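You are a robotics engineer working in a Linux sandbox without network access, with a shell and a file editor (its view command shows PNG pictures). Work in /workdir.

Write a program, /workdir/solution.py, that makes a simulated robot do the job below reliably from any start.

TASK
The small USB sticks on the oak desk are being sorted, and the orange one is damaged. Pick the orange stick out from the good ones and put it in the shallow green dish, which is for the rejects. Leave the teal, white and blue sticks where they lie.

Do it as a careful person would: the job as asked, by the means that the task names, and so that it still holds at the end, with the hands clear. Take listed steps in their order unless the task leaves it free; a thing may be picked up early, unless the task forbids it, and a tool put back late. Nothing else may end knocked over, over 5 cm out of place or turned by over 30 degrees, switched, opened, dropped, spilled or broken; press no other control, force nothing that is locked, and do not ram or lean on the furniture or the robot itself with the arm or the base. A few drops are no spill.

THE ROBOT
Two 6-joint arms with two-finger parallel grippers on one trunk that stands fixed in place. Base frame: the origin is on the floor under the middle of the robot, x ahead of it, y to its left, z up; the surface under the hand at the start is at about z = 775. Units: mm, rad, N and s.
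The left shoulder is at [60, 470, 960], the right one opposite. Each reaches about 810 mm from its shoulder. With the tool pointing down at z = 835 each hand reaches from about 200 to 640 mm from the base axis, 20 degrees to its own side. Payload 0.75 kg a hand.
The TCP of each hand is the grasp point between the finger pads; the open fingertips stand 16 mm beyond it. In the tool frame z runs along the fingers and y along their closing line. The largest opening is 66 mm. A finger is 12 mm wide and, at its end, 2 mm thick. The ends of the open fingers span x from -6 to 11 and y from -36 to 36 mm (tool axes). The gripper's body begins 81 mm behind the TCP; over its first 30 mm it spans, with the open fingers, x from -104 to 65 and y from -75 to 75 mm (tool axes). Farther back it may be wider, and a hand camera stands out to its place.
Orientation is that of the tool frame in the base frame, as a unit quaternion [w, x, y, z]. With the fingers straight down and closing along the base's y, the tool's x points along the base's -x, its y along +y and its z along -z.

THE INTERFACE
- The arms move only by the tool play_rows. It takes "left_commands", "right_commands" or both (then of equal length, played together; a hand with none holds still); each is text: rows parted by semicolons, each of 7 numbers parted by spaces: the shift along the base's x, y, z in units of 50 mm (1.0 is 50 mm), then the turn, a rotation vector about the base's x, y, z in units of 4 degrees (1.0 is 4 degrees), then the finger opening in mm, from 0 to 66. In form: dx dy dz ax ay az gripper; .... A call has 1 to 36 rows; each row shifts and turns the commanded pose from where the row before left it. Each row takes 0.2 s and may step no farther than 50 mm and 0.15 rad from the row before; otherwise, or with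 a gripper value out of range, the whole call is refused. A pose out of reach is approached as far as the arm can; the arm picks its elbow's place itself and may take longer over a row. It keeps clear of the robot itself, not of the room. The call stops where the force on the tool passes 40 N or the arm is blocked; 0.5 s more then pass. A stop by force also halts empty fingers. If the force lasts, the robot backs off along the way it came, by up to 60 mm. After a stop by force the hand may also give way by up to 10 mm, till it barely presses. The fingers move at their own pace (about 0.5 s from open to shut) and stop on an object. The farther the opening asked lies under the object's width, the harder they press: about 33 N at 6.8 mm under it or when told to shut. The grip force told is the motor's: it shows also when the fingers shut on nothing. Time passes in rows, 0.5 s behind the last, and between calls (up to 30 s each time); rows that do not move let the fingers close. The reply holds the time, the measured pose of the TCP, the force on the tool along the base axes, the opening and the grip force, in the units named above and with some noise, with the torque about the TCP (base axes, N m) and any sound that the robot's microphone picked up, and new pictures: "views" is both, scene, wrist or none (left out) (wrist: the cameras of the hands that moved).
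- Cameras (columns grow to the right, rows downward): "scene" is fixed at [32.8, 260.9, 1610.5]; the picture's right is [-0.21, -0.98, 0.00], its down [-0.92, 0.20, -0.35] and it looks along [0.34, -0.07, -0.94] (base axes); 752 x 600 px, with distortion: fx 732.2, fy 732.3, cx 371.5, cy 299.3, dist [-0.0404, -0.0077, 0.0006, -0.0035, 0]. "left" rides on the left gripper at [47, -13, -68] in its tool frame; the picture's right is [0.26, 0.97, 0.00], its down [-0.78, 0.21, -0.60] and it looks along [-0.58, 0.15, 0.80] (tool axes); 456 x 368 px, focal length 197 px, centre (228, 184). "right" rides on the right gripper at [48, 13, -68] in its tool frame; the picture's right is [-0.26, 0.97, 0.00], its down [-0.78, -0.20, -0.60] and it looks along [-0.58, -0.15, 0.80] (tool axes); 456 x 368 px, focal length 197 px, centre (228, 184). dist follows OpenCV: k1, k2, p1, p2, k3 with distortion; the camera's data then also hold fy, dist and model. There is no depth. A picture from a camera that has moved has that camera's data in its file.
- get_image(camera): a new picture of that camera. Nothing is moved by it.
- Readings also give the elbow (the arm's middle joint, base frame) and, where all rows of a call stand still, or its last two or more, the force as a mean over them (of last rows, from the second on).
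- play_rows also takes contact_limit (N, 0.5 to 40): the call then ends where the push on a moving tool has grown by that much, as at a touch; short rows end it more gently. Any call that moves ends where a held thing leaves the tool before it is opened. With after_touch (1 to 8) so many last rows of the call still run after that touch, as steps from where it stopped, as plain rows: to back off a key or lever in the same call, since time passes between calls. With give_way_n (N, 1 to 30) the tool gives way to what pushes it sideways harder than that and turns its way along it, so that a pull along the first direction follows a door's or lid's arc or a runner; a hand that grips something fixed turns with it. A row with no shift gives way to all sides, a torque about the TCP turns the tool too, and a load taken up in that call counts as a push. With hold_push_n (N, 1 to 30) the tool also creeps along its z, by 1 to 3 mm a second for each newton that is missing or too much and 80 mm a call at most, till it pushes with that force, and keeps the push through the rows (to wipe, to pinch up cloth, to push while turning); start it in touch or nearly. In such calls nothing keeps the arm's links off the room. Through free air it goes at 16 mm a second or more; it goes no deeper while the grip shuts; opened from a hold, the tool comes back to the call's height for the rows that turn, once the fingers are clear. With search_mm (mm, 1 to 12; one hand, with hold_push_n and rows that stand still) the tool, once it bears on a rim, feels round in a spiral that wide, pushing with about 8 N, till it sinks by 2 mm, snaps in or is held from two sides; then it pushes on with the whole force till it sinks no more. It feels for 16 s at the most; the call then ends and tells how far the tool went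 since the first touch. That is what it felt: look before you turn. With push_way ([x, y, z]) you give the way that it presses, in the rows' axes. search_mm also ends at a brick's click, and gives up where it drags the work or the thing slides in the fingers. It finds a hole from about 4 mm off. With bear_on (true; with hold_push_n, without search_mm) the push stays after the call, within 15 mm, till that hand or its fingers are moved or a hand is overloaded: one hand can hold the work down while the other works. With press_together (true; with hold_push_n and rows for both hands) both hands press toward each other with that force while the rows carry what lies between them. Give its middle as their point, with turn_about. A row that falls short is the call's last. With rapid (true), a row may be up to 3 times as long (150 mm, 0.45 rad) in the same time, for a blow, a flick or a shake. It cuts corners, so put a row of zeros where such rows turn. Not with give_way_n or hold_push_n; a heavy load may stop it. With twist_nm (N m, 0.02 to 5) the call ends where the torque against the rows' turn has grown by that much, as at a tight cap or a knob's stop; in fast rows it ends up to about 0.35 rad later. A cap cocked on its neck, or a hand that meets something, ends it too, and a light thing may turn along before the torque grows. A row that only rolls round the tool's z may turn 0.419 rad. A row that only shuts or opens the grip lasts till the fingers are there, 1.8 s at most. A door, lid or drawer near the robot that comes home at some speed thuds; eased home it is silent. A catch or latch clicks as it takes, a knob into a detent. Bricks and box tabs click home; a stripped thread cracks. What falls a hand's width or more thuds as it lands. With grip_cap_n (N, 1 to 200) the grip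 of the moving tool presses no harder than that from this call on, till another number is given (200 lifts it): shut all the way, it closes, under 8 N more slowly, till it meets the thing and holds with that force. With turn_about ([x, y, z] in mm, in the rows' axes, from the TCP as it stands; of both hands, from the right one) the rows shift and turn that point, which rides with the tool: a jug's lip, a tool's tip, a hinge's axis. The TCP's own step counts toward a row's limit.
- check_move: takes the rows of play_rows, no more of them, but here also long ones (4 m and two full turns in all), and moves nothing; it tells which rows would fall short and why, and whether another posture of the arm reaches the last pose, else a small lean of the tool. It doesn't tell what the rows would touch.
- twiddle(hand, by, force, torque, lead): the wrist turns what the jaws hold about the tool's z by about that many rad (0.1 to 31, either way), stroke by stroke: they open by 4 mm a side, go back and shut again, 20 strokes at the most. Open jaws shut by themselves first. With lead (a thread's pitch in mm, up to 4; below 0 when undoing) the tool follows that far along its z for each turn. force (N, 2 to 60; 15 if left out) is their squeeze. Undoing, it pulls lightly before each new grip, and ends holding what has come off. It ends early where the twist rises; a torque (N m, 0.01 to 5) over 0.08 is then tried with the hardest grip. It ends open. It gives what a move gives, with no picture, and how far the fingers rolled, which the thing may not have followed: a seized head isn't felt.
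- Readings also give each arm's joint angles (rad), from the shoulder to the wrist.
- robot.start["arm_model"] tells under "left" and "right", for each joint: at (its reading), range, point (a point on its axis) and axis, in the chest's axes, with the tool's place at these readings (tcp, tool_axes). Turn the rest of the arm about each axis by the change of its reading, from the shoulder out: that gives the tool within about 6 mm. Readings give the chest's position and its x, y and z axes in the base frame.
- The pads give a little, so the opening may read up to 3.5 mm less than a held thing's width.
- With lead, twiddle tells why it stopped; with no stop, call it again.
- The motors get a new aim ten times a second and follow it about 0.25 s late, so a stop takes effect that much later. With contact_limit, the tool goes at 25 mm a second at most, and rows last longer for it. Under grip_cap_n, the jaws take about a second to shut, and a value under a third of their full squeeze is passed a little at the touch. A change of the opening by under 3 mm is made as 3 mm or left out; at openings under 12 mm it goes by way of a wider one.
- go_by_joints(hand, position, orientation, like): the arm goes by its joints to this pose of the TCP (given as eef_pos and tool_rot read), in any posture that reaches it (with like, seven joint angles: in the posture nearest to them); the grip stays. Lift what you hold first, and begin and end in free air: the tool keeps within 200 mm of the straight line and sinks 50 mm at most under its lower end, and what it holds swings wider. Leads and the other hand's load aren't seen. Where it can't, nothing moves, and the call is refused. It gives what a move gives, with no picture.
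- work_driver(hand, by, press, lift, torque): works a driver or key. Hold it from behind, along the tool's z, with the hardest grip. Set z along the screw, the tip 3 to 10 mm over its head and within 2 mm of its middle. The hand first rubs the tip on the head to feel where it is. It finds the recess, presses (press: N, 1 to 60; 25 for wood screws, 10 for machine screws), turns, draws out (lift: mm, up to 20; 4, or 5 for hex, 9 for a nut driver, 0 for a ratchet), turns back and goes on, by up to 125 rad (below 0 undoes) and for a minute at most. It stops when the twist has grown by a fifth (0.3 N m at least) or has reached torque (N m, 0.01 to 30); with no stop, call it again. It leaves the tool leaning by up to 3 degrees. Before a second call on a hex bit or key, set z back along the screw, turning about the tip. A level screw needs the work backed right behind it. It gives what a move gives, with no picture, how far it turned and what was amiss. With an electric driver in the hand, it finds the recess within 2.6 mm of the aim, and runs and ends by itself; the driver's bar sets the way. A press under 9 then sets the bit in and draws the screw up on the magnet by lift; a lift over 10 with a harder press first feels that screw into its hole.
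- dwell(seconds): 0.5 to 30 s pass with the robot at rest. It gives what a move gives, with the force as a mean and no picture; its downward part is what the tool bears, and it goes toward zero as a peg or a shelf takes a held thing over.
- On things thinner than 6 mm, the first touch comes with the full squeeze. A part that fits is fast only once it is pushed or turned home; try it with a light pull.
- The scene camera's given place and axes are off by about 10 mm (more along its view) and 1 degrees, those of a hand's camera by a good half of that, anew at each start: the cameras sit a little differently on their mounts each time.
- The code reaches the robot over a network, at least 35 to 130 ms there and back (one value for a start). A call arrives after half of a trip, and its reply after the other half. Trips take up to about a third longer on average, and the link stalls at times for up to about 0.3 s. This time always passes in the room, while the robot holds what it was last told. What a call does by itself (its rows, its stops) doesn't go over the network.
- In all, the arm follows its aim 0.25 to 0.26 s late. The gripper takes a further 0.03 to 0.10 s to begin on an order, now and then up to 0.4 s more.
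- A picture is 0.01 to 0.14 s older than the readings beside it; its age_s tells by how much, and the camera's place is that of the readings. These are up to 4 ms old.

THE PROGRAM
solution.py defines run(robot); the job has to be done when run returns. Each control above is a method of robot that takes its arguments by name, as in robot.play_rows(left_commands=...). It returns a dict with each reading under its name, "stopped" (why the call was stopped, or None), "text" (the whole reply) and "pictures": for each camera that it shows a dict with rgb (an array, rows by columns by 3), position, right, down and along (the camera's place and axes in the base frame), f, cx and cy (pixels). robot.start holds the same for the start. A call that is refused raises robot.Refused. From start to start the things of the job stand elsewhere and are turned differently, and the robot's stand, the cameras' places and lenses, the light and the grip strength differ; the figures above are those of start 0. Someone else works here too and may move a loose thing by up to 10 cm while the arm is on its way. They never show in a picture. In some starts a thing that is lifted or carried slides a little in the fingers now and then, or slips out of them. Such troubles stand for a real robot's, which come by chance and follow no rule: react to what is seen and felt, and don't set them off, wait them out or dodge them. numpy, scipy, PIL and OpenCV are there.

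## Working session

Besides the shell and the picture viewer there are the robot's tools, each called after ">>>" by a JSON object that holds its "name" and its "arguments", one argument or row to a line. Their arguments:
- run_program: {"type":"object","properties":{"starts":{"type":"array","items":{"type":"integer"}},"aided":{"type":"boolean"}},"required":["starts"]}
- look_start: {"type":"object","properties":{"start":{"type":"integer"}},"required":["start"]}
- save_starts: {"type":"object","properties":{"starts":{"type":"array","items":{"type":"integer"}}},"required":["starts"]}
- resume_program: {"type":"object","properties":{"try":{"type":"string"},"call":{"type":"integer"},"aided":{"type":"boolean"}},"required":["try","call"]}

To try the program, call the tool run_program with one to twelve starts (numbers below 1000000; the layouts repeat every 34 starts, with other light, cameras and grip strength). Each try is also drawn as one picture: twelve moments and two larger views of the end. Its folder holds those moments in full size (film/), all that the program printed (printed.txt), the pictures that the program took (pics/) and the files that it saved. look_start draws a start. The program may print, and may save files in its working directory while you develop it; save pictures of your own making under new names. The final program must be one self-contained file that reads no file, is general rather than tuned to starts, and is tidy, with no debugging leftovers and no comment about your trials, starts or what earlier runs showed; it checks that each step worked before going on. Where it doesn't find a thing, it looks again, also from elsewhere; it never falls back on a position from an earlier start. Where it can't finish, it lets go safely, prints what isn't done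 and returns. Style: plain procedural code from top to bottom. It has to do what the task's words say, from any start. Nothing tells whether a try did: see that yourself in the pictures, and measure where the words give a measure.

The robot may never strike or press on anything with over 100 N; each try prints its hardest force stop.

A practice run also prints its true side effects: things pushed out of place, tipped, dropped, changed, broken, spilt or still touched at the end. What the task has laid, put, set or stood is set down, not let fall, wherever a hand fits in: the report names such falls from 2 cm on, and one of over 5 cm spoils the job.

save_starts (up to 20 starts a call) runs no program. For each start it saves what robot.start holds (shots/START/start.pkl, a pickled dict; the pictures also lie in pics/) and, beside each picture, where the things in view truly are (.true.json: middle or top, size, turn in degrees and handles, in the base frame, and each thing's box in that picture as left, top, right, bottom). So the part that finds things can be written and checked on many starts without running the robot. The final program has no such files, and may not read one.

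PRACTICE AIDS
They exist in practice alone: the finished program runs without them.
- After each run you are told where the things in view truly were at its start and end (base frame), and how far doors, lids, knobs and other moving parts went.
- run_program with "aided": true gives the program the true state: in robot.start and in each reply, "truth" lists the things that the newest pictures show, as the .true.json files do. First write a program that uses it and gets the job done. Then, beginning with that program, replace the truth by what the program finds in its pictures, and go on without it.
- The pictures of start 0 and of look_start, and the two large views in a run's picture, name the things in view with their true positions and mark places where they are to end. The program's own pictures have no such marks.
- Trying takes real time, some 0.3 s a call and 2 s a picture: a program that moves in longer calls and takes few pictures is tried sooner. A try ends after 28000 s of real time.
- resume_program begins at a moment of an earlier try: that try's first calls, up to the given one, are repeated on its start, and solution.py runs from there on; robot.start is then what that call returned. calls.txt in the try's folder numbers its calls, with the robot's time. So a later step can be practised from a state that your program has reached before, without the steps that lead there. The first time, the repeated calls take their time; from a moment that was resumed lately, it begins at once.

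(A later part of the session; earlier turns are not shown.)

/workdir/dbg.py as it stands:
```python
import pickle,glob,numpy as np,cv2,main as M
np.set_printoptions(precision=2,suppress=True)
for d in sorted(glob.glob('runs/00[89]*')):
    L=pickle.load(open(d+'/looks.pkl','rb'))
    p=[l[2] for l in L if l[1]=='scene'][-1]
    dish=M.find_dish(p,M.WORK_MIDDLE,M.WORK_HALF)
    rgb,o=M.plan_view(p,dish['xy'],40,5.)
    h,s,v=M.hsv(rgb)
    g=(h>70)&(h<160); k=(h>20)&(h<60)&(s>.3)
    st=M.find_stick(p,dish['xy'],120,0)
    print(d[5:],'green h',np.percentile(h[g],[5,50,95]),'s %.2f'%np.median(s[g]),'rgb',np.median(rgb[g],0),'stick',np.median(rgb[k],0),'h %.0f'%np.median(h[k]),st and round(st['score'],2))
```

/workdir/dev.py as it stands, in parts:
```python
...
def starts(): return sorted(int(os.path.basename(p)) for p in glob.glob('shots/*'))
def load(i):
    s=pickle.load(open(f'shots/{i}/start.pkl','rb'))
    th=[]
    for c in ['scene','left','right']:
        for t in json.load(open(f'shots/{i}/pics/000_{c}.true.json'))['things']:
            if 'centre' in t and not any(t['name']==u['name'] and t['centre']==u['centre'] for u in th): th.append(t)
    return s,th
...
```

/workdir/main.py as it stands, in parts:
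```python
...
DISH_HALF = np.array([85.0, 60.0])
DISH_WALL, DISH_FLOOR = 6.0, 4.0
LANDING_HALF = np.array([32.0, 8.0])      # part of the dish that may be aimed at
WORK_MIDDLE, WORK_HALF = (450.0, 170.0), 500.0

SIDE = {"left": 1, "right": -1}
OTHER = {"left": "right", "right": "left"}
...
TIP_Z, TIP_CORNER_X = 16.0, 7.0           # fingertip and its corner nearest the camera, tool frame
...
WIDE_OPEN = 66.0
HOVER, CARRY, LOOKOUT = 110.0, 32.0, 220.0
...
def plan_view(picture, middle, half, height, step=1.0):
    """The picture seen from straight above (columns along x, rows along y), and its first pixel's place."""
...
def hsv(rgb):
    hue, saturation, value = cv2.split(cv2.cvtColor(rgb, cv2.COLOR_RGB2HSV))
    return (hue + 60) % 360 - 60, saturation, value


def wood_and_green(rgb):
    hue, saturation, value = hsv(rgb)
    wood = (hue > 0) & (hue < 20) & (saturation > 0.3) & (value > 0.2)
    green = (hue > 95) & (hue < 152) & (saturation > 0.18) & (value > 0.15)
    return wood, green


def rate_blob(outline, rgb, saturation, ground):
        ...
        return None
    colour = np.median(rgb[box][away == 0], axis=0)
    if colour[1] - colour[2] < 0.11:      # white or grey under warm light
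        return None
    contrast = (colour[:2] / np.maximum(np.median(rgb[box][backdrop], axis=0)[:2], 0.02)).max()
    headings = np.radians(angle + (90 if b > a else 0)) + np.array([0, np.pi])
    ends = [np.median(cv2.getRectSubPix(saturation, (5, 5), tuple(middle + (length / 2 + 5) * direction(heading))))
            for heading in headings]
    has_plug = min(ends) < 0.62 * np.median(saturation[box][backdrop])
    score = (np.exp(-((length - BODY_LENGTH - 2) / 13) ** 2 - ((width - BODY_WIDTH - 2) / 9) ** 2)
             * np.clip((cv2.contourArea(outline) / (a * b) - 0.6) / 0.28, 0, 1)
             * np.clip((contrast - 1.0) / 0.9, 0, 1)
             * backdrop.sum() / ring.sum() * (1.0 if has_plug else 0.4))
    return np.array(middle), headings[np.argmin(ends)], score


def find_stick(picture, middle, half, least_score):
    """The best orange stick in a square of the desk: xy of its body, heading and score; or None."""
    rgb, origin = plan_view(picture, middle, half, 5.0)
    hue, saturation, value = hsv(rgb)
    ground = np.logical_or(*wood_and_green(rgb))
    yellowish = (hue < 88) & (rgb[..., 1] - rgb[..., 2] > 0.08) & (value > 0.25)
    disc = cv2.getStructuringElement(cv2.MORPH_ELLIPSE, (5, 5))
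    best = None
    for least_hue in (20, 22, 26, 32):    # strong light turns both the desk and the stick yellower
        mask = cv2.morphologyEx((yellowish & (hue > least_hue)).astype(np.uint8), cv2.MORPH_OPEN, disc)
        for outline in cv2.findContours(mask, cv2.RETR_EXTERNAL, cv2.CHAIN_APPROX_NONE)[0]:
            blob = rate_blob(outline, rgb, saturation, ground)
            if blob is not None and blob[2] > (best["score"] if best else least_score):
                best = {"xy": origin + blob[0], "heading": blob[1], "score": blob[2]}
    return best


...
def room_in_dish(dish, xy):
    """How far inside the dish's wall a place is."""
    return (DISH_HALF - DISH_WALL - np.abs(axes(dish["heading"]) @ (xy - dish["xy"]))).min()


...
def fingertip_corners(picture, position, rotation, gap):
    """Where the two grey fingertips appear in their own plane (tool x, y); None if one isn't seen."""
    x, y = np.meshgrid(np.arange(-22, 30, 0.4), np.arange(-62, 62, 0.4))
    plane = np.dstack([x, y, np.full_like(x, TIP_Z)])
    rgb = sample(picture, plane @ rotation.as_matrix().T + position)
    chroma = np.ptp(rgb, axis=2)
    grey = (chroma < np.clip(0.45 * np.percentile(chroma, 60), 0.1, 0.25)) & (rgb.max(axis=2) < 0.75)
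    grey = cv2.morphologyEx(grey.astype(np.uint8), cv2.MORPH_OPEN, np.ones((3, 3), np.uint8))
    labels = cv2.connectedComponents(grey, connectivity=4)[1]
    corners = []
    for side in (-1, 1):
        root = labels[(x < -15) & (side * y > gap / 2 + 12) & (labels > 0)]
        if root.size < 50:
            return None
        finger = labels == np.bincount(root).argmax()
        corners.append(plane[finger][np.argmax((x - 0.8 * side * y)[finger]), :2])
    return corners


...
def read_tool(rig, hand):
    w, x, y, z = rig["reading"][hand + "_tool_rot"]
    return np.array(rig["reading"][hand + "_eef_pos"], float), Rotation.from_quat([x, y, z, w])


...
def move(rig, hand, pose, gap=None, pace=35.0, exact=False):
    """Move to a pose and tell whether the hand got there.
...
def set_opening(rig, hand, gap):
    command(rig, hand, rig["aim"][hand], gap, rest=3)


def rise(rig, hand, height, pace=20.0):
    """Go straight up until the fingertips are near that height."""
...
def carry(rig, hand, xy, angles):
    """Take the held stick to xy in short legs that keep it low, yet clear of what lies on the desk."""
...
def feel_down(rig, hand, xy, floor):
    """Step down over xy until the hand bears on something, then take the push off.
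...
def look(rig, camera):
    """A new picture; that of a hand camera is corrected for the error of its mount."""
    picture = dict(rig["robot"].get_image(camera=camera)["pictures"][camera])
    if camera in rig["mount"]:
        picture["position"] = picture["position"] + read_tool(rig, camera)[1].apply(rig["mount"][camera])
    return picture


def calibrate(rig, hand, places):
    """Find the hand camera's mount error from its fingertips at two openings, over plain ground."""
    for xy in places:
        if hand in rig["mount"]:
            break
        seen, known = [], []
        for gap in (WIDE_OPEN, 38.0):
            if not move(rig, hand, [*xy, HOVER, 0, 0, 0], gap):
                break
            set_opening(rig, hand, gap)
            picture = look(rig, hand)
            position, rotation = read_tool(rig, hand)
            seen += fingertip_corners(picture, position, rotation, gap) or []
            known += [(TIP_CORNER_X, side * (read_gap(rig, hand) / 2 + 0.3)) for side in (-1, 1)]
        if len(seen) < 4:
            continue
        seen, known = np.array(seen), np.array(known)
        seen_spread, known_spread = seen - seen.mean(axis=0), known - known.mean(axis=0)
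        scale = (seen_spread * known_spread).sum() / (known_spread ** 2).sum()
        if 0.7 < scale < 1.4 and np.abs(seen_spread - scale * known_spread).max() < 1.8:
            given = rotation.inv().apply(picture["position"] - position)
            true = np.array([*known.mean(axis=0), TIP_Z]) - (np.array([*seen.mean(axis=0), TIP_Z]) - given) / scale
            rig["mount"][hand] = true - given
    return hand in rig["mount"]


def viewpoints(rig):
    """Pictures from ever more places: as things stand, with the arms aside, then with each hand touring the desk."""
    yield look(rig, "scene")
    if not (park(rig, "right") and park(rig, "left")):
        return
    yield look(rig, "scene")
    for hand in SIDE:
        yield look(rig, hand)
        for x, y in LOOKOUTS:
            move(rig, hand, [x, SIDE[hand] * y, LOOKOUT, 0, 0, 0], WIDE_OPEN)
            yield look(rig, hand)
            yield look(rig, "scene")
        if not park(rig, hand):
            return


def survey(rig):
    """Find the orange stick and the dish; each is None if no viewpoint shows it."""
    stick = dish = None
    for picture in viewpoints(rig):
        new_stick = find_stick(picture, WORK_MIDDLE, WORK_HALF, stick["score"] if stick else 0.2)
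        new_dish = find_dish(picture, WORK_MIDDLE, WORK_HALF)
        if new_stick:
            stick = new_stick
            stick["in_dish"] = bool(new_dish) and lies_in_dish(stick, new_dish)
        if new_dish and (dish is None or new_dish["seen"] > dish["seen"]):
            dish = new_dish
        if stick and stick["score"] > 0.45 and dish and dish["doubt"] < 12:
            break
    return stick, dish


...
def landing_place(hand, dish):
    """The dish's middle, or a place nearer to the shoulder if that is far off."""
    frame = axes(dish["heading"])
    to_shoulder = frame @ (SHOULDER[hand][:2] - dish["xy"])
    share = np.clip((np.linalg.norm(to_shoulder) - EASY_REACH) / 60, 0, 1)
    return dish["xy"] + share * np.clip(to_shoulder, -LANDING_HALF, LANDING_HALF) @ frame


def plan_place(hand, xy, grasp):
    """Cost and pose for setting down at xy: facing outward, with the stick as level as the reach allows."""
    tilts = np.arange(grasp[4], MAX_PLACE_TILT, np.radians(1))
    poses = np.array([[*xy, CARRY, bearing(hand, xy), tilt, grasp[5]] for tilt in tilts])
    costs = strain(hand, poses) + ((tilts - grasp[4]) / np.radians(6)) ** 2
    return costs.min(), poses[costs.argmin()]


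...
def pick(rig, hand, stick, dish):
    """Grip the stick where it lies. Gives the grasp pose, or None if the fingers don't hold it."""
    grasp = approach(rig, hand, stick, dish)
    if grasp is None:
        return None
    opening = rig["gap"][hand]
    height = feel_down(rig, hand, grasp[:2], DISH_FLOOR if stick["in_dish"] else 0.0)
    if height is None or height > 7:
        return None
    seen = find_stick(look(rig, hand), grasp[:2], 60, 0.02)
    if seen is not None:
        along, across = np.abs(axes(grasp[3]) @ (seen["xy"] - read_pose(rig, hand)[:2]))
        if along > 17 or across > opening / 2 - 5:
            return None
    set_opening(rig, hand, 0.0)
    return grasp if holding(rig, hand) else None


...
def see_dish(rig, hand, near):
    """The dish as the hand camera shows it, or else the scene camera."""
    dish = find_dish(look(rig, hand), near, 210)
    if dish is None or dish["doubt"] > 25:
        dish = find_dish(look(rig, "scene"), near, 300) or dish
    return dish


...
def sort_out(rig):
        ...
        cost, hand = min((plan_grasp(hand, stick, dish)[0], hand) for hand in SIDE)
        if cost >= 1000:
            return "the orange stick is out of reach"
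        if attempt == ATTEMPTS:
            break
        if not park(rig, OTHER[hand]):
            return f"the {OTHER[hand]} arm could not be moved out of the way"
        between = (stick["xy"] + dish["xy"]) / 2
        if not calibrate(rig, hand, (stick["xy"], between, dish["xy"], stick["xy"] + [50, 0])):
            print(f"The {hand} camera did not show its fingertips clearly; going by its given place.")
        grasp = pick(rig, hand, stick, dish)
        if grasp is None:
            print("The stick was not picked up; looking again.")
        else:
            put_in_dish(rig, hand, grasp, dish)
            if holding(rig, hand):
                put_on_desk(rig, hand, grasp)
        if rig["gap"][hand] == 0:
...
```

```bash
cd /workdir && cat > dbg2.py <<'EOF'
import numpy as np,cv2,main as M
from dev import *
G=[];S=[];Te=[]
for i in starts():
    s,th=load(i)
    dish=[t for t in th if 'dish' in t['name']][0]; sticks=[t for t in th if 'USB' in t['name']]
    for c,p in s['pictures'].items():
        rgb,o=M.plan_view(p,dish['centre'][:2],110,5.,2.)
        h,sa,v=M.hsv(rgb); g=(h>65)&(h<165)&(sa>.15)&(v>.2)
        if g.sum()>800: G.append((*np.percentile(h[g],[10,50,90]),np.median(sa[g]),i))
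        st=M.find_stick(p,sticks[0]['centre'][:2],60,.4)
        if st:
            rgb,o=M.plan_view(p,st['xy'],5,5.); h,sa,v=M.hsv(rgb); S.append((np.median(h),h.max(),np.median(sa),i))
        for t in sticks[1:]:
            rgb,o=M.plan_view(p,t['centre'][:2],45,5.); h,sa,v=M.hsv(rgb); g=(h>140)&(h<195)&(sa>.2)&(v>.4)
            if g.sum()>400: Te.append((np.median(h[g]),i))
np.set_printoptions(precision=2,suppress=True)
G=np.array(G);S=np.array(S);Te=np.array(Te)
print(len(G));print(G[np.argsort(G[:,1])][[0,1,2,3,4,5,-4,-3,-2,-1]])
print(len(S));print(S[np.argsort(S[:,1])][-6:])
print(np.sort(Te[:,0])[:8])
EOF
python3 dbg2.py; cat t2.py
```

```text
257
[[ 96.98 104.65 106.29   0.4   25.  ]
 [105.34 109.61 110.97   0.37  39.  ]
 [109.46 111.93 114.83   0.32  53.  ]
 [105.74 112.67 116.63   0.45   7.  ]
 [109.79 113.59 115.1    0.36  22.  ]
 [107.7  113.73 115.46   0.4   50.  ]
 [135.86 140.45 142.52   0.33  61.  ]
 [137.59 141.73 143.06   0.5    3.  ]
 [139.97 142.43 144.38   0.48  65.  ]
 [139.68 145.55 149.01   0.45  32.  ]]
206
[[54.88 57.48  0.26 33.  ]
 [55.39 57.65  0.23 15.  ]
 [59.43 60.28  0.2  41.  ]
 [59.94 60.38  0.19 36.  ]
 [59.75 62.89  0.17 81.  ]
 [59.85 62.94  0.18  7.  ]]
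[170.96 171.11 171.27 171.47 171.72 172.21 172.51 172.76]
from dev import *
import main as M, time
np.set_printoptions(precision=1,suppress=True,linewidth=200)
E=[];seen=set()
for i in starts():
    s,th=load(i)
    d=[t for t in th if t['name']=='coin dish'][0]
    t0=time.time()
    f=M.find_dish(s['pictures']['scene'],M.WORK_MIDDLE,M.WORK_HALF); st=M.find_stick(s['pictures']['scene'],M.WORK_MIDDLE,M.WORK_HALF,.2)
    dt=time.time()-t0
    if f is None or st is None or st['score']<.45 or f['doubt']>12: print('weak',i,st and round(st['score'],2),f and (round(f['seen'],2),round(f['doubt'])))
    if f: E.append((np.linalg.norm(f['xy']-d['centre'][:2]),np.degrees(M.axis_turn(f['heading']-np.radians(d['yaw']))),f['seen']*100,f['doubt']))
    if i<34:
        t=[t for t in th if t['name']=='USB stick'][0];a=np.radians(t['yaw'])
        st={'xy':np.array(t['centre'][:2])-6*np.array([-np.sin(a),np.cos(a)]),'heading':a+np.pi/2}
        di={'xy':np.array(d['centre'][:2]),'heading':np.radians(d['yaw'])}
        c,h=min((M.plan_grasp(h,st,di)[0],h) for h in M.SIDE); g=M.plan_grasp(h,st,di)[1]; c2,p=M.plan_place(h,M.landing_place(h,di),g)
        if g[4]>0.05 or h=='right': print(i,h,'%.1f'%c,np.degrees(g[3:]),'%.0f'%M.stretch(h,g),'place',np.degrees(p[3:]),'%.0f'%M.stretch(h,p))
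print(dt,np.percentile(E,[0,5,50,95,100],axis=0))
```

```bash
cd /workdir && python3 - <<'EOF'
s=open('main.py').read()
def rep(a,b,n=1):
    global s
    assert s.count(a)==n,(s.count(a),a)
    s=s.replace(a,b)
rep('''DISH_WALL, DISH_FLOOR = 6.0, 4.0
''','''DISH_WALL, DISH_FLOOR, DISH_RIM = 6.0, 4.0, 12.0
''')
rep('''WORK_MIDDLE, WORK_HALF = (450.0, 170.0), 500.0
''','''WORK_MIDDLE, WORK_HALF = (450.0, 170.0), 500.0
ORANGE_HUE, GREEN_HUE, TEAL_HUE = 20, 76, 158    # where each colour begins, in degrees; wood lies below
''')
rep("(hue > 0) & (hue < 20) &","(hue > 0) & (hue < ORANGE_HUE) &")
rep("(hue > 95) & (hue < 152)","(hue > GREEN_HUE) & (hue < TEAL_HUE)")
rep("(hue < 88)","(hue < GREEN_HUE)")
rep("(hue > 95)","(hue > GREEN_HUE)",2)
rep('''    for least_hue in (20, 22, 26, 32):    # strong light turns both the desk and the stick yellower
''','''    for least_hue in ORANGE_HUE + np.array([0, 2, 6, 12]):    # strong light turns desk and stick yellower
''')
a=s.index('def calibrate(');b=s.index('def viewpoints(')
s=s[:a]+'''def calibrate(rig, hand, places):
    """Find the hand camera's mount error from where it shows the fingertips at two openings.

    Grey things behind a fingertip spoil its outline, so sightings are gathered
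    over several places until a set of them agrees.
    """
    gaps = (WIDE_OPEN, 38.0)
    known = np.array([(TIP_CORNER_X, side * (gap / 2 + 0.3)) for gap in gaps for side in (-1, 1)])
    spread = known - known.mean(axis=0)
    sightings = [[] for _ in known]
    for xy in places:
        for index, gap in enumerate(gaps):
            move(rig, hand, [*xy, HOVER, 0, 0, 0], gap)
            set_opening(rig, hand, gap)
            picture = look(rig, hand)
            position, rotation = read_tool(rig, hand)
            for finger, corner in enumerate(fingertip_corners(picture, position, rotation, gap)):
                sightings[2 * index + finger] += [corner] if corner is not None else []
        best = 1.5
        for seen in map(np.array, itertools.product(*sightings)):
            scale = (seen * spread).sum() / (spread ** 2).sum()
            misfit = np.abs(seen - seen.mean(axis=0) - scale * spread).max()
            if 0.7 < scale < 1.4 and misfit < best:
                best = misfit
                given = rotation.inv().apply(picture["position"] - position)
                ray = np.array([*seen.mean(axis=0), TIP_Z]) - given
                rig["mount"][hand] = np.array([*known.mean(axis=0), TIP_Z]) - ray / scale - given
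        if hand in rig["mount"]:
            return True
    return False


'''+s[b:]
rep('''(tool x, y); None if one isn't seen."""''','''(tool x, y); None for one that isn't seen."""''')
rep('''        if root.size < 50:
            return None
        finger =''','''        if root.size < 50:
            corners.append(None)
            continue
        finger =''')
rep('''        if not calibrate(rig, hand, (stick["xy"], between, dish["xy"], stick["xy"] + [50, 0])):
''','''        places = (stick["xy"], between, dish["xy"], stick["xy"] - [50, 0])
        if hand not in rig["mount"] and not calibrate(rig, hand, places):
''')
rep('''    height = feel_down(rig, hand, grasp[:2], DISH_FLOOR if stick["in_dish"] else 0.0)
    if height is None or height > 7:
        return None
''','''    at_dish = room_in_dish(dish, grasp[:2]) > -30
    height = feel_down(rig, hand, grasp[:2], 0.0)
    if height is None or height > 7 + at_dish * DISH_RIM:
        return None
''')
open('main.py','w').write(s)
EOF
python3 dbg.py | cut -c1-12,100-; python3 t2.py | grep -v "place"
cat > dbg3.py <<'EOF'
import numpy as np,cv2,main as M
from dev import *
W=[];F=[];miss=[]
for i in starts():
    s,th=load(i)
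    sticks=[t for t in th if 'USB' in t['name']]
    for c,p in s['pictures'].items():
        st=M.find_stick(p,M.WORK_MIDDLE,M.WORK_HALF,.05)
        if st and np.linalg.norm(st['xy']-sticks[0]['centre'][:2])>48: F.append((round(st['score'],2),i,c,st['xy'].round()))
        for t in sticks[1:]:
            rgb,o=M.plan_view(p,t['centre'][:2],45,5.); h,sa,v=M.hsv(rgb); g=(sa<.22)&(v>.8)
            g=cv2.erode(g.astype(np.uint8),np.ones((13,13),np.uint8))>0
            if 20<g.sum()<400: c_=np.median(rgb[g],0); W.append((round(c_[1]-c_[2],3),i,c))
print(sorted(F,key=lambda f:-f[0])[:6]);print(len(W),sorted(W)[-6:])
EOF
python3 dbg3.py
```

```text
008_start13 0.86
008_start26 0.83
008_start3 g.89
008_start4 g.8
009_start1 g.8
009_start11 0.89
009_start12 0.87
009_start25 0.23
009_start27 0.87
009_start30 0.83
009_start5 g.86
009_start86 0.91
weak 86 None (np.float32(0.99), 2)
0.4049670696258545 [[ 1.4 -3.  67.1  0. ]
 [ 3.5 -2.  78.3  1.4]
 [12.2  0.  96.9  2. ]
 [26.7  2.  99.4  2.6]
 [32.6  3.  99.8  2.8]]
[(np.float64(0.87), 39, 'left', array([459., 235.])), (np.float64(0.11), 26, 'right', array([ 420., -320.])), (np.float64(0.06), 28, 'right', array([236.,  90.])), (np.float64(0.05), 74, 'right', array([264.,  94.])), (np.float64(0.05), 94, 'left', array([ 804., -188.]))]
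113 [(np.float32(0.018), 87, 'left'), (np.float32(0.022), 31, 'left'), (np.float32(0.023), 93, 'left'), (np.float32(0.027), 51, 'left'), (np.float32(0.041), 30, 'scene'), (np.float32(0.065), 46, 'left')]
```

```bash
cd /workdir && cat > dbg4.py <<'EOF'
import pickle,numpy as np,cv2,main as M
from dev import *
from PIL import Image
L=pickle.load(open('runs/009_start25/looks.pkl','rb')); p=L[12][2]
rgb,o=M.plan_view(p,(353,-22),50,5.); h,s,v=M.hsv(rgb)
old=M.rate_blob
def rb(outline,*a):
    r=old(outline,*a); print(np.round(cv2.minAreaRect(outline)[1]),r); return r
M.rate_blob=rb
M.find_stick(p,(353,-22),50,0)
s39,th=load(39); print([ (t['centre'],t['yaw']) for t in th if 'USB' in t['name']])
q=s39['pictures']['left']; M.rate_blob=old; print(M.find_stick(q,M.WORK_MIDDLE,M.WORK_HALF,.05))
z=lambda a:cv2.resize((np.clip(a,0,1)*255).astype(np.uint8),(368,368),interpolation=0)
g=lambda a:np.dstack([a]*3)
Image.fromarray(np.hstack([z(rgb),z(g(h/120)),z(g(s)),q['rgb']])).save('pics/a.png')
EOF
python3 dbg4.py
```

```text
[4. 2.] None
[4. 2.] None
[23. 56.] (array([52.33823395, 51.10293961]), np.float64(5.252808447875497), np.float64(0.05972943529419553))
[4. 2.] None
[4. 4.] None
[23. 47.] (array([54.63235092, 47.27941132]), np.float64(2.111215794285704), np.float64(0.23044261905845242))
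[23. 46.] (array([54.85293961, 46.91176605]), np.float64(2.111215794285704), np.float64(0.24280896902888138))
[23. 43.] (array([54.94117737, 46.76470184]), np.float64(2.111215794285704), np.float64(0.22728961962223215))
[([413.0, 260.0, 779.0], 127.0), ([471.0, 369.0, 779.0], 114.0), ([572.0, 344.0, 779.0], -6.0), ([568.0, 242.0, 779.0], 64.0)]
{'xy': array([459.0531311 , 235.29644775]), 'heading': np.float64(3.86042270869573), 'score': np.float64(0.8704080124592389)}
```

View /workdir/pics/a.png

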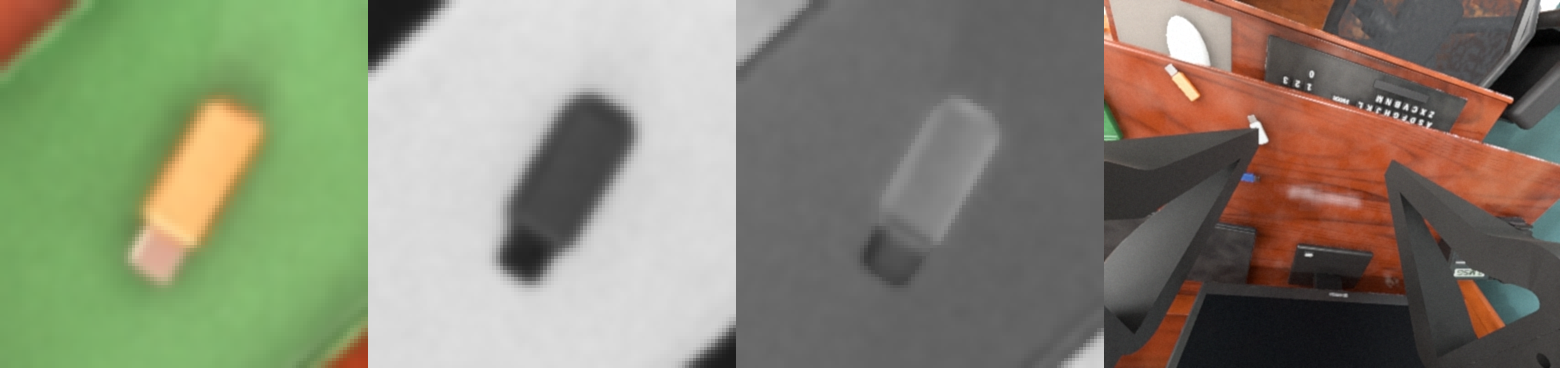

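```bash
cd /workdir && python3 - <<'EOF'
s=open('main.py').read()
def rep(a,b,n=1):
    global s
    assert s.count(a)==n,(s.count(a),a)
    s=s.replace(a,b)
rep("20, 76, 158","20, 70, 158")
rep('''    has_plug = min(ends) < 0.62 * np.median(saturation[box][backdrop])
''','''    has_plug = min(ends) < 0.62 * max(np.median(saturation[box][part]) for part in (backdrop, away == 0))
''')
open('main.py','w').write(s)
EOF
python3 dbg.py | awk '{print $1,$NF}' | paste -sd' '; python3 t2.py | grep -v "place"; 
cat > dbg3.py <<'EOF'
import numpy as np,cv2,main as M,glob,pickle
from dev import *
F=[]
old=M.rate_blob; got=[]
def rb(*a):
    r=old(*a)
    if r is not None: got.append(r)
    return r
M.rate_blob=rb
org=np.array(M.WORK_MIDDLE)-M.WORK_HALF
for i in starts():
    s,th=load(i)
    t=[t for t in th if 'USB' in t['name']][0]
    for c,p in s['pictures'].items():
        got.clear(); M.find_stick(p,M.WORK_MIDDLE,M.WORK_HALF,.05)
        b=[(round(float(r[2]),2),i,c,(org+r[0]).round().tolist()) for r in got if np.linalg.norm(org+r[0]-t['centre'][:2])>60]
        if b: F.append(max(b))
print(sorted(F)[::-1][:8])
EOF
python3 dbg3.py
```

```text
008_start13 0.88 008_start26 0.86 008_start3 0.9 008_start4 0.84 009_start1 0.85 009_start11 0.91 009_start12 0.88 009_start25 0.68 009_start27 0.88 009_start30 0.86 009_start5 0.87 009_start86 0.91
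weak 86 None (np.float32(0.99), 2)
0.3989837169647217 [[ 1.4 -3.  67.4  0. ]
 [ 2.9 -2.  78.8  0. ]
 [12.2  0.  97.4  2. ]
 [26.9  2.  99.7  2.6]
 [32.6  3.  99.9  2.9]]
[(0.44, 69, 'scene', [462.0, -318.0]), (0.22, 57, 'scene', [202.0, 162.0]), (0.18, 35, 'left', [216.0, 320.0]), (0.16, 24, 'left', [200.0, 316.0]), (0.14, 98, 'left', [278.0, 355.0]), (0.12, 60, 'scene', [533.0, -322.0]), (0.11, 29, 'scene', [185.0, 416.0]), (0.11, 26, 'right', [420.0, -320.0])]
```

```bash
cd /workdir && sed -i 's/stick\["score"\] > 0.45/stick["score"] > 0.55/' main.py && cat > fault.py <<'EOF'

# ===== development only: drive the recovery paths
_pid=put_in_dish; _n=[0]
def put_in_dish(rig,hand,grasp,dish):
    _n[0]+=1
    if _n[0]>1: return _pid(rig,hand,grasp,dish)
    if grasp[1]<130 or grasp[1]>400:
        print('dev: relay'); return
    print('dev: leave on rim')
    cost,pose=plan_place(hand,landing_place(hand,dish),grasp)
    carry(rig,hand,pose[:2],pose[3:]); d=see_dish(rig,hand,pose[:2]) or dish
    xy=[p for p in np.linspace(grasp[:2],d['xy'],200) if room_in_dish(d,p)<-2][-1]
    carry(rig,hand,xy,pose[3:]); set_opening(rig,hand,40.); rise(rig,hand,70)
EOF
cat main.py suffix.py fault.py > solution.py
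```

```text
(no output)
```

>>> {"name": "run_program", "arguments": {
  "starts": [26,4,12,5,3],
  "aided": true
}}

```text
start 26: the program ran to its end; ended at 109 s after 98 calls; force stops 0; side effects: none; picture: runs/010_start26/film.png
truly, at the start (base frame, mm): USB stick middle [503.0, 41.0, 779.0], turned 127.0 degrees; coin dish top [424.0, -101.0, 778.0], turned 37.0 degrees; coin dish middle [424.0, -101.0, 781.0], turned 37.0 degrees; USB stick middle [386.0, 205.0, 779.0], turned 125.0 degrees; USB stick middle [490.0, 200.0, 779.0], turned 5.0 degrees; USB stick middle [505.0, 98.0, 779.0], turned 75.0 degrees; label printer print key middle [740.0, -103.0, 877.0], slid to -0.0 (shut 0.0, open 3.0); computer mouse middle [301.0, 301.0, 685.0], turned -70.0 degrees; mouse pad middle [308.0, 276.0, 666.0], turned -85.0 degrees
truly, at the end (base frame, mm): USB stick middle [414.0, -111.0, 783.0], turned 137.0 degrees; coin dish top [424.0, -101.0, 778.0], turned 37.0 degrees; keyboard pad1 key middle [279.0, 525.0, 682.0], slid to -0.0 (shut 0.0, open 3.0); keyboard pad0 key middle [255.0, 523.0, 682.0], slid to -0.0 (shut 0.0, open 3.0); keyboard pad2 key middle [281.0, 501.0, 682.0], slid to -0.0 (shut 0.0, open 3.0); keyboard pad3 key middle [283.0, 477.0, 682.0], slid to -0.0 (shut 0.0, open 3.0); keyboard middle [270.0, 660.0, 672.0], turned -85.0 degrees; keyboard tray middle [362.0, 590.0, 655.0], slid to 170.0 (shut 0.0, open 200.0); computer mouse middle [301.0, 301.0, 685.0], turned -70.0 degrees; USB stick middle [386.0, 205.0, 779.0], turned 125.0 degrees; mouse pad middle [308.0, 276.0, 666.0], turned -85.0 degrees
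truly, parts that move: label printer print key slides from 0 (shut) to 3 (open) mm: -0 at the start, -0 to -0 on the way, -0 at the end; keyboard pad1 key slides from 0 (shut) to 3 (open) mm: -0 at the start, -0 to -0 on the way, -0 at the end; keyboard pad0 key slides from 0 (shut) to 3 (open) mm: -0 at the start, -0 to -0 on the way, -0 at the end; keyboard pad2 key slides from 0 (shut) to 3 (open) mm: -0 at the start, -0 to -0 on the way, -0 at the end; keyboard pad3 key slides from 0 (shut) to 3 (open) mm: -0 at the start, -0 to -0 on the way, -0 at the end; keyboard tray slides from 0 (shut) to 200 (open) mm: 170 at the start, 170 to 170 on the way, 170 at the end; label printer lid turns from 0 (shut) to 80 (open) degrees: -0 at the start, -0 to -0 on the way, -0 at the end; laptop lid turns from 0 (shut) to 100 (open) degrees: -0 at the start, -0 to -0 on the way, -0 at the end
dev: relay
The stick was not picked up; looking again.
Done: the orange stick lies in the green dish.

start 4: the program ran to its end; ended at 92 s after 86 calls; force stops 0; side effects: none; picture: runs/010_start4/film.png
truly, at the start (base frame, mm): USB stick middle [396.0, 438.0, 779.0], turned 109.0 degrees; coin dish top [502.0, 239.0, 778.0], turned -83.0 degrees; USB stick middle [443.0, 494.0, 779.0], turned 125.0 degrees; USB stick middle [547.0, 488.0, 779.0], turned 5.0 degrees; USB stick middle [562.0, 387.0, 779.0], turned 75.0 degrees; keyboard pad3 key middle [361.0, 524.0, 682.0], slid to -0.0 (shut 0.0, open 3.0); keyboard pad6 key middle [385.0, 526.0, 682.0], slid to -0.0 (shut 0.0, open 3.0); coin dish middle [502.0, 239.0, 781.0], turned -83.0 degrees; computer mouse middle [378.0, 348.0, 685.0], turned -70.0 degrees; keyboard pad2 key middle [359.0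, 548.0, 682.0], slid to -0.0 (shut 0.0, open 3.0); keyboard pad5 key middle [383.0, 550.0, 682.0], slid to -0.0 (shut 0.0, open 3.0); keyboard pad1 key middle [357.0, 572.0, 682.0], slid to -0.0 (shut 0.0, open 3.0); keyboard pad4 key middle [381.0, 574.0, 682.0], slid to -0.0 (shut 0.0, open 3.0); keyboard pad0 key middle [333.0, 570.0, 682.0], slid to -0.0 (shut 0.0, open 3.0); mouse pad middle [385.0, 323.0, 666.0], turned -85.0 degrees; keyboard enter key middle [358.0, 643.0, 682.0], slid to -0.0 (shut 0.0, open 3.0)
truly, at the end (base frame, mm): USB stick middle [503.0, 238.0, 783.0], turned 69.0 degrees; coin dish top [503.0, 238.0, 778.0], turned -83.0 degrees; USB stick middle [443.0, 494.0, 779.0], turned 125.0 degrees; keyboard pad0 key middle [333.0, 570.0, 682.0], slid to -0.0 (shut 0.0, open 3.0); keyboard pad3 key middle [361.0, 524.0, 682.0], slid to -0.0 (shut 0.0, open 3.0); keyboard pad2 key middle [359.0, 548.0, 682.0], slid to -0.0 (shut 0.0, open 3.0); keyboard pad1 key middle [357.0, 572.0, 682.0], slid to -0.0 (shut 0.0, open 3.0); keyboard pad6 key middle [385.0, 526.0, 682.0], slid to -0.0 (shut 0.0, open 3.0); keyboard pad5 key middle [383.0, 550.0, 682.0], slid to -0.0 (shut 0.0, open 3.0); keyboard pad4 key middle [381.0, 574.0, 682.0], slid to -0.0 (shut 0.0, open 3.0); USB stick middle [547.0, 488.0, 779.0], turned 5.0 degrees; keyboard enter key middle [358.0, 643.0, 682.0], slid to -0.0 (shut 0.0, open 3.0); computer mouse middle [378.0, 348.0, 685.0], turned -70.0 degrees; keyboard middle [348.0, 707.0, 672.0], turned -85.0 degrees; USB stick middle [562.0, 387.0, 779.0], turned 75.0 degrees; keyboard n key middle [326.0, 744.0, 682.0], slid to -0.0 (shut 0.0, open 3.0)
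truly, parts that move: keyboard pad3 key slides from 0 (shut) to 3 (open) mm: -0 at the start, -0 to -0 on the way, -0 at the end; keyboard pad6 key slides from 0 (shut) to 3 (open) mm: -0 at the start, -0 to -0 on the way, -0 at the end; keyboard pad2 key slides from 0 (shut) to 3 (open) mm: -0 at the start, -0 to -0 on the way, -0 at the end; keyboard pad5 key slides from 0 (shut) to 3 (open) mm: -0 at the start, -0 to -0 on the way, -0 at the end; keyboard pad1 key slides from 0 (shut) to 3 (open) mm: -0 at the start, -0 to -0 on the way, -0 at the end; keyboard pad4 key slides from 0 (shut) to 3 (open) mm: -0 at the start, -0 to -0 on the way, -0 at the end; keyboard pad0 key slides from 0 (shut) to 3 (open) mm: -0 at the start, -0 to -0 on the way, -0 at the end; keyboard enter key slides from 0 (shut) to 3 (open) mm: -0 at the start, -0 to -0 on the way, -0 at the end
dev: leave on rim
Done: the orange stick lies in the green dish.

start 12: the program ran to its end; ended at 89 s after 79 calls; force stops 0; side effects: none; picture: runs/010_start12/film.png
truly, at the start (base frame, mm): USB stick middle [341.0, 327.0, 779.0], turned 3.0 degrees; coin dish top [403.0, 30.0, 778.0], turned -89.0 degrees; coin dish middle [403.0, 30.0, 781.0], turned -89.0 degrees; USB stick middle [376.0, 176.0, 779.0], turned 66.0 degrees; USB stick middle [377.0, 279.0, 779.0], turned -4.0 degrees; USB stick middle [274.0, 300.0, 779.0], turned 116.0 degrees; computer power key middle [635.0, 523.0, 795.0], slid to -0.0 (shut 0.0, open 3.0); mouse pad middle [243.0, 219.0, 666.0], turned -94.0 degrees; computer mouse middle [240.0, 244.0, 685.0], turned -79.0 degrees; keyboard tray middle [344.0, 520.0, 655.0], slid to 170.0 (shut 0.0, open 200.0); keyboard pad0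 key middle [228.0, 470.0, 682.0], slid to -0.0 (shut 0.0, open 3.0); computer middle [709.0, 593.0, 1000.0], turned -94.0 degrees; laptop lid middle [663.0, 210.0, 793.0], turned to -0.0 degrees (shut 0.0, open 100.0); keyboard middle [264.0, 603.0, 672.0], turned -94.0 degrees; laptop middle [664.0, 210.0, 782.0], turned -98.0 degrees; keyboard m key middle [246.0, 621.0, 682.0], slid to -0.0 (shut 0.0, open 3.0)
truly, at the end (base frame, mm): USB stick middle [403.0, 31.0, 783.0], turned 38.0 degrees; coin dish top [403.0, 30.0, 778.0], turned -89.0 degrees; USB stick middle [274.0, 300.0, 779.0], turned 116.0 degrees; keyboard pad0 key middle [228.0, 470.0, 682.0], slid to -0.0 (shut 0.0, open 3.0); keyboard m key middle [246.0, 621.0, 682.0], slid to -0.0 (shut 0.0, open 3.0); keyboard middle [264.0, 603.0, 672.0], turned -94.0 degrees; keyboard n key middle [248.0, 643.0, 682.0], slid to -0.0 (shut 0.0, open 3.0); USB stick middle [377.0, 279.0, 779.0], turned -4.0 degrees; keyboard space key middle [223.0, 666.0, 682.0], slid to -0.0 (shut 0.0, open 3.0); keyboard tray middle [344.0, 520.0, 655.0], slid to 170.0 (shut 0.0, open 200.0); USB stick middle [376.0, 176.0, 779.0], turned 66.0 degrees; computer mouse middle [240.0, 244.0, 685.0], turned -79.0 degrees
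truly, parts that move: computer power key slides from 0 (shut) to 3 (open) mm: -0 at the start, -0 to -0 on the way, -0 at the end; keyboard tray slides from 0 (shut) to 200 (open) mm: 170 at the start, 170 to 170 on the way, 170 at the end; keyboard pad0 key slides from 0 (shut) to 3 (open) mm: -0 at the start, -0 to -0 on the way, -0 at the end; laptop lid turns from 0 (shut) to 100 (open) degrees: -0 at the start, -0 to -0 on the way, -0 at the end; keyboard m key slides from 0 (shut) to 3 (open) mm: -0 at the start, -0 to -0 on the way, -0 at the end; keyboard n key slides from 0 (shut) to 3 (open) mm: -0 at the start, -0 to -0 on the way, -0 at the end; keyboard b key slides from 0 (shut) to 3 (open) mm: -0 at the start, -0 to -0 on the way, -0 at the end; label printer print key slides from 0 (shut) to 3 (open) mm: -0 at the start, -0 to -0 on the way, -0 at the end
dev: leave on rim
Done: the orange stick lies in the green dish.

start 5: the program ran to its end; ended at 85 s after 79 calls; force stops 0; side effects: none; picture: runs/010_start5/film.png
truly, at the start (base frame, mm): USB stick middle [413.0, 260.0, 779.0], turned 127.0 degrees; coin dish top [469.0, 54.0, 778.0], turned 96.0 degrees; coin dish middle [469.0, 54.0, 781.0], turned 96.0 degrees; USB stick middle [471.0, 369.0, 779.0], turned 114.0 degrees; mouse pad middle [382.0, 200.0, 666.0], turned -96.0 degrees; computer mouse middle [380.0, 226.0, 685.0], turned -81.0 degrees; USB stick middle [568.0, 242.0, 779.0], turned 64.0 degrees; USB stick middle [572.0, 344.0, 779.0], turned -6.0 degrees; keyboard pad3 key middle [394.0, 402.0, 682.0], slid to -0.0 (shut 0.0, open 3.0); keyboard pad2 key middle [396.0, 426.0, 682.0], slid to -0.0 (shut 0.0, open 3.0); keyboard pad0 key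 middle [375.0, 452.0, 682.0], slid to -0.0 (shut 0.0, open 3.0); keyboard pad1 key middle [399.0, 450.0, 682.0], slid to -0.0 (shut 0.0, open 3.0); keyboard enter key middle [413.0, 520.0, 682.0], slid to -0.0 (shut 0.0, open 3.0)
truly, at the end (base frame, mm): USB stick middle [440.0, 74.0, 783.0], turned 37.0 degrees; coin dish top [451.0, 52.0, 778.0], turned 98.0 degrees; USB stick middle [471.0, 369.0, 779.0], turned 114.0 degrees; keyboard pad0 key middle [375.0, 452.0, 682.0], slid to -0.0 (shut 0.0, open 3.0); keyboard pad1 key middle [399.0, 450.0, 682.0], slid to -0.0 (shut 0.0, open 3.0); keyboard m key middle [398.0, 603.0, 682.0], slid to -0.0 (shut 0.0, open 3.0); keyboard pad2 key middle [396.0, 426.0, 682.0], slid to -0.0 (shut 0.0, open 3.0); keyboard space key middle [376.0, 648.0, 682.0], slid to -0.0 (shut 0.0, open 3.0); keyboard n key middle [400.0, 625.0, 682.0], slid to -0.0 (shut 0.0, open 3.0); keyboard pad3 key middle [394.0, 402.0, 682.0], slid to -0.0 (shut 0.0, open 3.0); keyboard middle [415.0, 584.0, 672.0], turned -96.0 degrees; keyboard tray middle [493.0, 499.0, 655.0], slid to 170.0 (shut 0.0, open 200.0)
truly, parts that move: keyboard pad3 key slides from 0 (shut) to 3 (open) mm: -0 at the start, -0 to -0 on the way, -0 at the end; keyboard pad2 key slides from 0 (shut) to 3 (open) mm: -0 at the start, -0 to -0 on the way, -0 at the end; keyboard pad0 key slides from 0 (shut) to 3 (open) mm: -0 at the start, -0 to -0 on the way, -0 at the end; keyboard pad1 key slides from 0 (shut) to 3 (open) mm: -0 at the start, -0 to -0 on the way, -0 at the end; keyboard enter key slides from 0 (shut) to 3 (open) mm: -0 at the start, -0 to -0 on the way, -0 at the end; keyboard tray slides from 0 (shut) to 200 (open) mm: 170 at the start,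 170 to 170 on the way, 170 at the end; keyboard l key slides from 0 (shut) to 3 (open) mm: -0 at the start, -0 to -0 on the way, -0 at the end; keyboard k key slides from 0 (shut) to 3 (open) mm: -0 at the start, -0 to -0 on the way, -0 at the end
dev: leave on rim
Done: the orange stick lies in the green dish.

start 3: the program ran to its end; ended at 98 s after 97 calls; force stops 0; side effects: none; picture: runs/010_start3/film.png
truly, at the start (base frame, mm): USB stick middle [460.0, 205.0, 779.0], turned 85.0 degrees; coin dish top [470.0, 35.0, 778.0], turned -7.0 degrees; coin dish middle [470.0, 35.0, 781.0], turned -7.0 degrees; USB stick middle [338.0, 356.0, 779.0], turned 125.0 degrees; USB stick middle [443.0, 352.0, 779.0], turned 5.0 degrees; USB stick middle [459.0, 250.0, 779.0], turned 75.0 degrees; label printer print key middle [703.0, -29.0, 877.0], slid to -0.0 (shut 0.0, open 3.0); computer mouse middle [260.0, 371.0, 685.0], turned -70.0 degrees; mouse pad middle [267.0, 346.0, 666.0], turned -85.0 degrees; label printer middle [757.0, 26.0, 825.0], turned -85.0 degrees; laptop lid middle [683.0, 406.0, 793.0], turned to -0.0 degrees (shut 0.0, open 100.0)
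truly, at the end (base frame, mm): USB stick middle [433.0, 50.0, 783.0], turned 40.0 degrees; coin dish top [470.0, 35.0, 778.0], turned -7.0 degrees; USB stick middle [338.0, 356.0, 779.0], turned 125.0 degrees; keyboard pad3 key middle [240.0, 547.0, 682.0], slid to -0.0 (shut 0.0, open 3.0); USB stick middle [443.0, 352.0, 779.0], turned 5.0 degrees; computer mouse middle [260.0, 371.0, 685.0], turned -70.0 degrees; keyboard tray middle [318.0, 660.0, 655.0], slid to 170.0 (shut 0.0, open 200.0); mouse pad middle [267.0, 346.0, 666.0], turned -85.0 degrees; keyboard middle [226.0, 729.0, 672.0], turned -85.0 degrees; USB stick middle [459.0, 250.0, 779.0], turned 75.0 degrees
truly, parts that move: label printer print key slides from 0 (shut) to 3 (open) mm: -0 at the start, -0 to -0 on the way, -0 at the end; laptop lid turns from 0 (shut) to 100 (open) degrees: -0 at the start, -0 to -0 on the way, -0 at the end; label printer lid turns from 0 (shut) to 80 (open) degrees: -0 at the start, -0 to -0 on the way, -0 at the end; keyboard pad3 key slides from 0 (shut) to 3 (open) mm: -0 at the start, -0 to -0 on the way, -0 at the end; keyboard tray slides from 0 (shut) to 200 (open) mm: 170 at the start, 170 to 170 on the way, 170 at the end
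dev: leave on rim
Done: the orange stick lies in the green dish.
```

```bash
cd /workdir && python3 summ.py 010; awk '/pick\(\) -> \[/{n++} n==1' runs/010_start26/trace.txt | grep -v "corners\|mount" | cut -c1-130 | head -75
```

```text
010_start12 maxF 25 carry 13..217 looks 18 | fd 0.21, fd -0.77, fd -1.23
010_start26 maxF 34 carry 33..220 looks 24 | fd 0.65, fd 0.32, desk t43.7, nostick, nostick, nostick, nostick, nopick t59.4, fd 0.36, fd 3.19
010_start3 maxF 30 carry 12..222 looks 24 | fd -0.08, nostick, nostick, nostick, fd 5.54, fd -0.66
010_start4 maxF 23 carry 14..221 looks 23 | nostick, fd 0.32, fd 0.09, fd 0.10
010_start5 maxF 27 carry 15..220 looks 21 | fd 1.99, fd 5.26, fd 1.37
  pick() -> [508.5 46.5 14.0 36.9 33.0 0.0]
 look#8 scene
  find_dish() -> {xy=[415.0 -103.5] heading=0.63 seen=0.38 doubt=2.60}
t25.8 r aim[510.8 45.5 32.0 37.2 32.8 0.5] at[505.0 41.1 4.3 37.6 30.7 0.5] F[14.5, 20.0, -8.1] gap 16.8 
t27.2 r aim[510.8 45.5 59.7 37.2 32.8 0.5] at[503.3 38.5 26.8 37.6 30.0 0.2] F[-0.8, -0.4, -8.6] gap 16.8 
t28.2 r aim[516.0 53.6 64.9 36.9 33.0 0.0] at[515.3 50.4 61.8 37.0 32.5 0.6] F[-21.2, -26.8, 0.5] gap 16.8 
t30.4 r aim[508.5 46.5 10.0 36.9 33.0 0.0] at[508.8 45.0 13.8 36.9 33.0 0.6] F[-1.1, -2.5, 5.3] gap 16.8 
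t31.1 r aim[508.4 47.2 7.5 36.9 33.0 0.0] at[508.2 44.4 9.6 36.9 32.7 0.6] F[-3.0, -4.8, 4.7] gap 16.8 
t31.9 r aim[508.5 48.0 5.0 36.9 33.0 0.0] at[507.7 45.3 7.5 36.9 32.9 0.5] F[0.2, 0.1, 5.2] gap 16.8 
t32.7 r aim[508.8 48.5 2.5 36.9 33.0 0.0] at[506.3 44.5 0.8 37.0 32.4 0.6] F[-16.9, -22.3, 4.8] gap 16.8 
t33.5 r aim[509.7 49.3 0.0 36.9 33.0 0.0] at[506.6 44.9 0.7 37.0 32.5 0.5] F[-14.9, -20.9, 5.9] gap 16.8 
t34.2 r aim[510.5 50.0 -2.5 36.9 33.0 0.0] at[509.0 47.5 0.8 37.0 33.1 0.7] F[-16.9, -23.2, 6.7] gap 16.8 
t35.0 r aim[510.3 49.6 -5.0 36.9 33.0 0.0] at[509.7 48.3 0.7 36.9 33.1 0.8] F[-14.8, -18.9, 7.9] gap 16.8 
t35.8 r aim[509.8 48.9 -7.5 36.9 33.0 0.0] at[510.7 49.7 0.7 37.1 33.7 0.7] F[9.2, 11.2, 7.3] gap 16.8 
t36.6 r aim[508.9 47.6 -10.0 36.9 33.0 0.0] at[511.0 49.9 0.3 37.1 33.9 0.6] F[14.9, 18.2, 9.2] gap 16.8 
t37.5 r aim[508.9 47.6 0.3 36.9 33.0 0.0] at[510.6 49.6 0.4 37.3 33.9 0.6] F[14.6, 19.2, 1.2] gap 16.8 
  feel_down() -> 0.32
t40.4 r aim[508.9 47.6 0.3 36.9 33.0 0.0] at[510.5 49.8 0.5 37.6 33.9 0.3] F[1.6, 0.5, -0.1] gap 31.7 
t42.4 r aim[510.5 49.8 70.0 37.6 33.9 0.3] at[503.8 44.2 36.4 38.0 31.0 0.3] F[-4.4, -3.9, -7.7] gap 31.7 
t43.7 r aim[508.3 47.0 103.6 37.6 33.9 0.3] at[503.6 43.7 70.9 37.9 31.1 0.3] F[-2.8, -3.8, -9.2] gap 31.7 
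  put_on_desk() -> None
t48.1 r aim[270.0 -520.0 220.0 0.0 0.0 0.0] at[265.8 -518.0 220.1 -0.1 -0.6 1.5] F[-0.1, 1.3, -9.7] gap 65.7 
 look#9 scene
  find_stick() -> {xy=[498.3 42.1] heading=3.80 score=0.85}
  find_dish() -> {xy=[415.0 -103.5] heading=0.63 seen=0.96 doubt=1.50}
  survey() -> ({xy=[498.3 42.1] heading=3.80 score=0.85 in_dish=False} {xy=[415.0 -103.5] heading=0.63 seen=0.96 doubt=1.50})
t53.1 r aim[498.3 42.1 110.0 37.9 33.0 0.0] at[499.6 39.3 106.3 37.8 32.3 0.5] F[-18.4, -23.5, -1.5] gap 65.7 
 look#10 right
  find_stick() -> {xy=[510.2 47.5] heading=3.79 score=0.95}
  finger_places() -> (42 [0.0 0.0])
t54.8 r aim[510.2 47.5 60.0 36.9 33.0 0.0] at[507.0 46.1 55.7 37.5 32.3 0.6] F[-18.0, -23.6, 2.1] gap 41.8 
 look#11 right
  find_stick() -> {xy=[500.6 50.6] heading=3.80 score=0.91}
t56.0 r aim[503.9 52.0 32.3 36.9 33.0 0.0] at[506.8 50.4 34.8 37.0 33.3 0.9] F[6.2, 6.5, 5.4] gap 41.8 
 look#12 right
  find_stick() -> None
  find_stick() -> None
t57.3 r aim[506.8 50.4 70.0 37.0 33.3 0.9] at[500.9 43.8 35.7 37.7 30.2 0.6] F[-2.8, -3.7, -8.9] gap 41.8 
t58.5 r aim[504.4 47.4 104.3 37.0 33.3 0.9] at[501.6 44.1 70.9 37.7 30.3 0.4] F[-2.9, -4.6, -7.9] gap 41.8 
t59.4 r aim[498.3 47.6 110.0 37.7 33.0 0.0] at[500.2 45.8 83.2 37.8 31.0 0.3] F[21.7, 25.9, -3.5] gap 65.7 
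 look#13 right
  find_stick() -> None
  find_stick() -> None
  pick() -> None
t63.9 r aim[270.0 -520.0 220.0 0.0 0.0 0.0] at[268.3 -515.0 223.1 0.1 -0.8 1.4] F[1.6, 1.3, -9.6] gap 65.7 
 look#14 scene
  find_stick() -> {xy=[433.3 56.7] heading=3.84 score=0.87}
  find_dish() -> {xy=[415.0 -103.5] heading=0.63 seen=0.96 doubt=1.50}
  survey() -> ({xy=[433.3 56.7] heading=3.84 score=0.87 in_dish=False} {xy=[415.0 -103.5] heading=0.63 seen=0.96 doubt=1.50})
t68.8 r aim[433.1 56.4 110.0 40.1 24.0 0.0] at[431.6 51.9 106.8 40.1 23.6 0.6] F[-16.9, -25.6, -2.6] gap 65.7 
 look#15 right
  find_stick() -> {xy=[444.6 61.7] heading=3.82 score=0.90}
  finger_places() -> (42 [0.0 0.0])
t70.5 r aim[444.6 61.7 60.0 38.7 27.0 0.0] at[444.2 63.1 65.7 39.1 27.1 0.8] F[3.5, 6.2, 6.6] gap 41.8 
 look#16 right
  find_stick() -> {xy=[444.5 62.8] heading=3.81 score=0.90}
t71.9 r aim[444.9 61.4 22.3 38.7 27.0 0.0] at[444.5 62.6 28.3 39.1 27.1 0.8] F[4.4, 7.3, 5.7] gap 41.8 
 look#17 right
  find_stick() -> {xy=[444.6 63.4] heading=3.82 score=0.97}
t73.0 r aim[444.9 62.2 8.1 38.7 27.0 0.0] at[444.8 62.7 11.9 39.1 27.0 0.7] F[0.3, 1.2, 5.2] gap 41.8 
 look#18 right
  find_stick() -> {xy=[444.6 63.7] heading=3.84 score=0.94}
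t73.8 r aim[444.8 62.6 5.6 38.7 27.0 0.0] at[444.7 62.5 10.6 39.0 27.0 0.9] F[4.1, 7.4, 5.1] gap 41.8 
t74.6 r aim[444.8 63.1 3.1 38.7 27.0 0.0] at[444.3 61.6 6.7 39.0 26.9 0.7] F[-6.4, -9.1, 4.7] gap 41.8 
t75.4 r aim[444.9 64.0 0.6 38.7 27.0 0.0] at[444.1 61.3 4.2 39.0 26.7 0.6] F[-3.8, -6.1, 5.2] gap 41.8 
t76.2 r aim[445.1 65.0 -1.9 38.7 27.0 0.0] at[443.9 60.8 0.6 38.9 26.5 0.6] F[-14.9, -24.5, 7.1] gap 42.0 
t76.9 r aim[445.3 66.1 -4.4 38.7 27.0 0.0] at[444.9 62.5 0.5 38.6 26.7 0.7] F[-16.6, -24.3, 7.3] gap 42.0 
t77.7 r aim[445.2 66.6 -6.9 38.7 27.0 0.0] at[445.0 62.8 0.4 38.8 26.8 0.6] F[-15.7, -23.5, 11.6] gap 42.0 
t78.7 r aim[445.2 66.6 0.4 38.7 27.0 0.0] at[445.0 62.7 0.5 38.8 26.8 0.6] F[-14.7, -24.1, 3.6] gap 41.8 
  feel_down() -> 0.36
 look#19 right
  find_stick() -> {xy=[444.8 63.2] heading=3.84 score=0.86}
t80.3 r aim[445.2 66.6 0.4 38.7 27.0 0.0] at[445.2 63.4 0.1 38.7 26.7 0.6] F[-7.1, -10.8, 3.6] gap 16.8 
```

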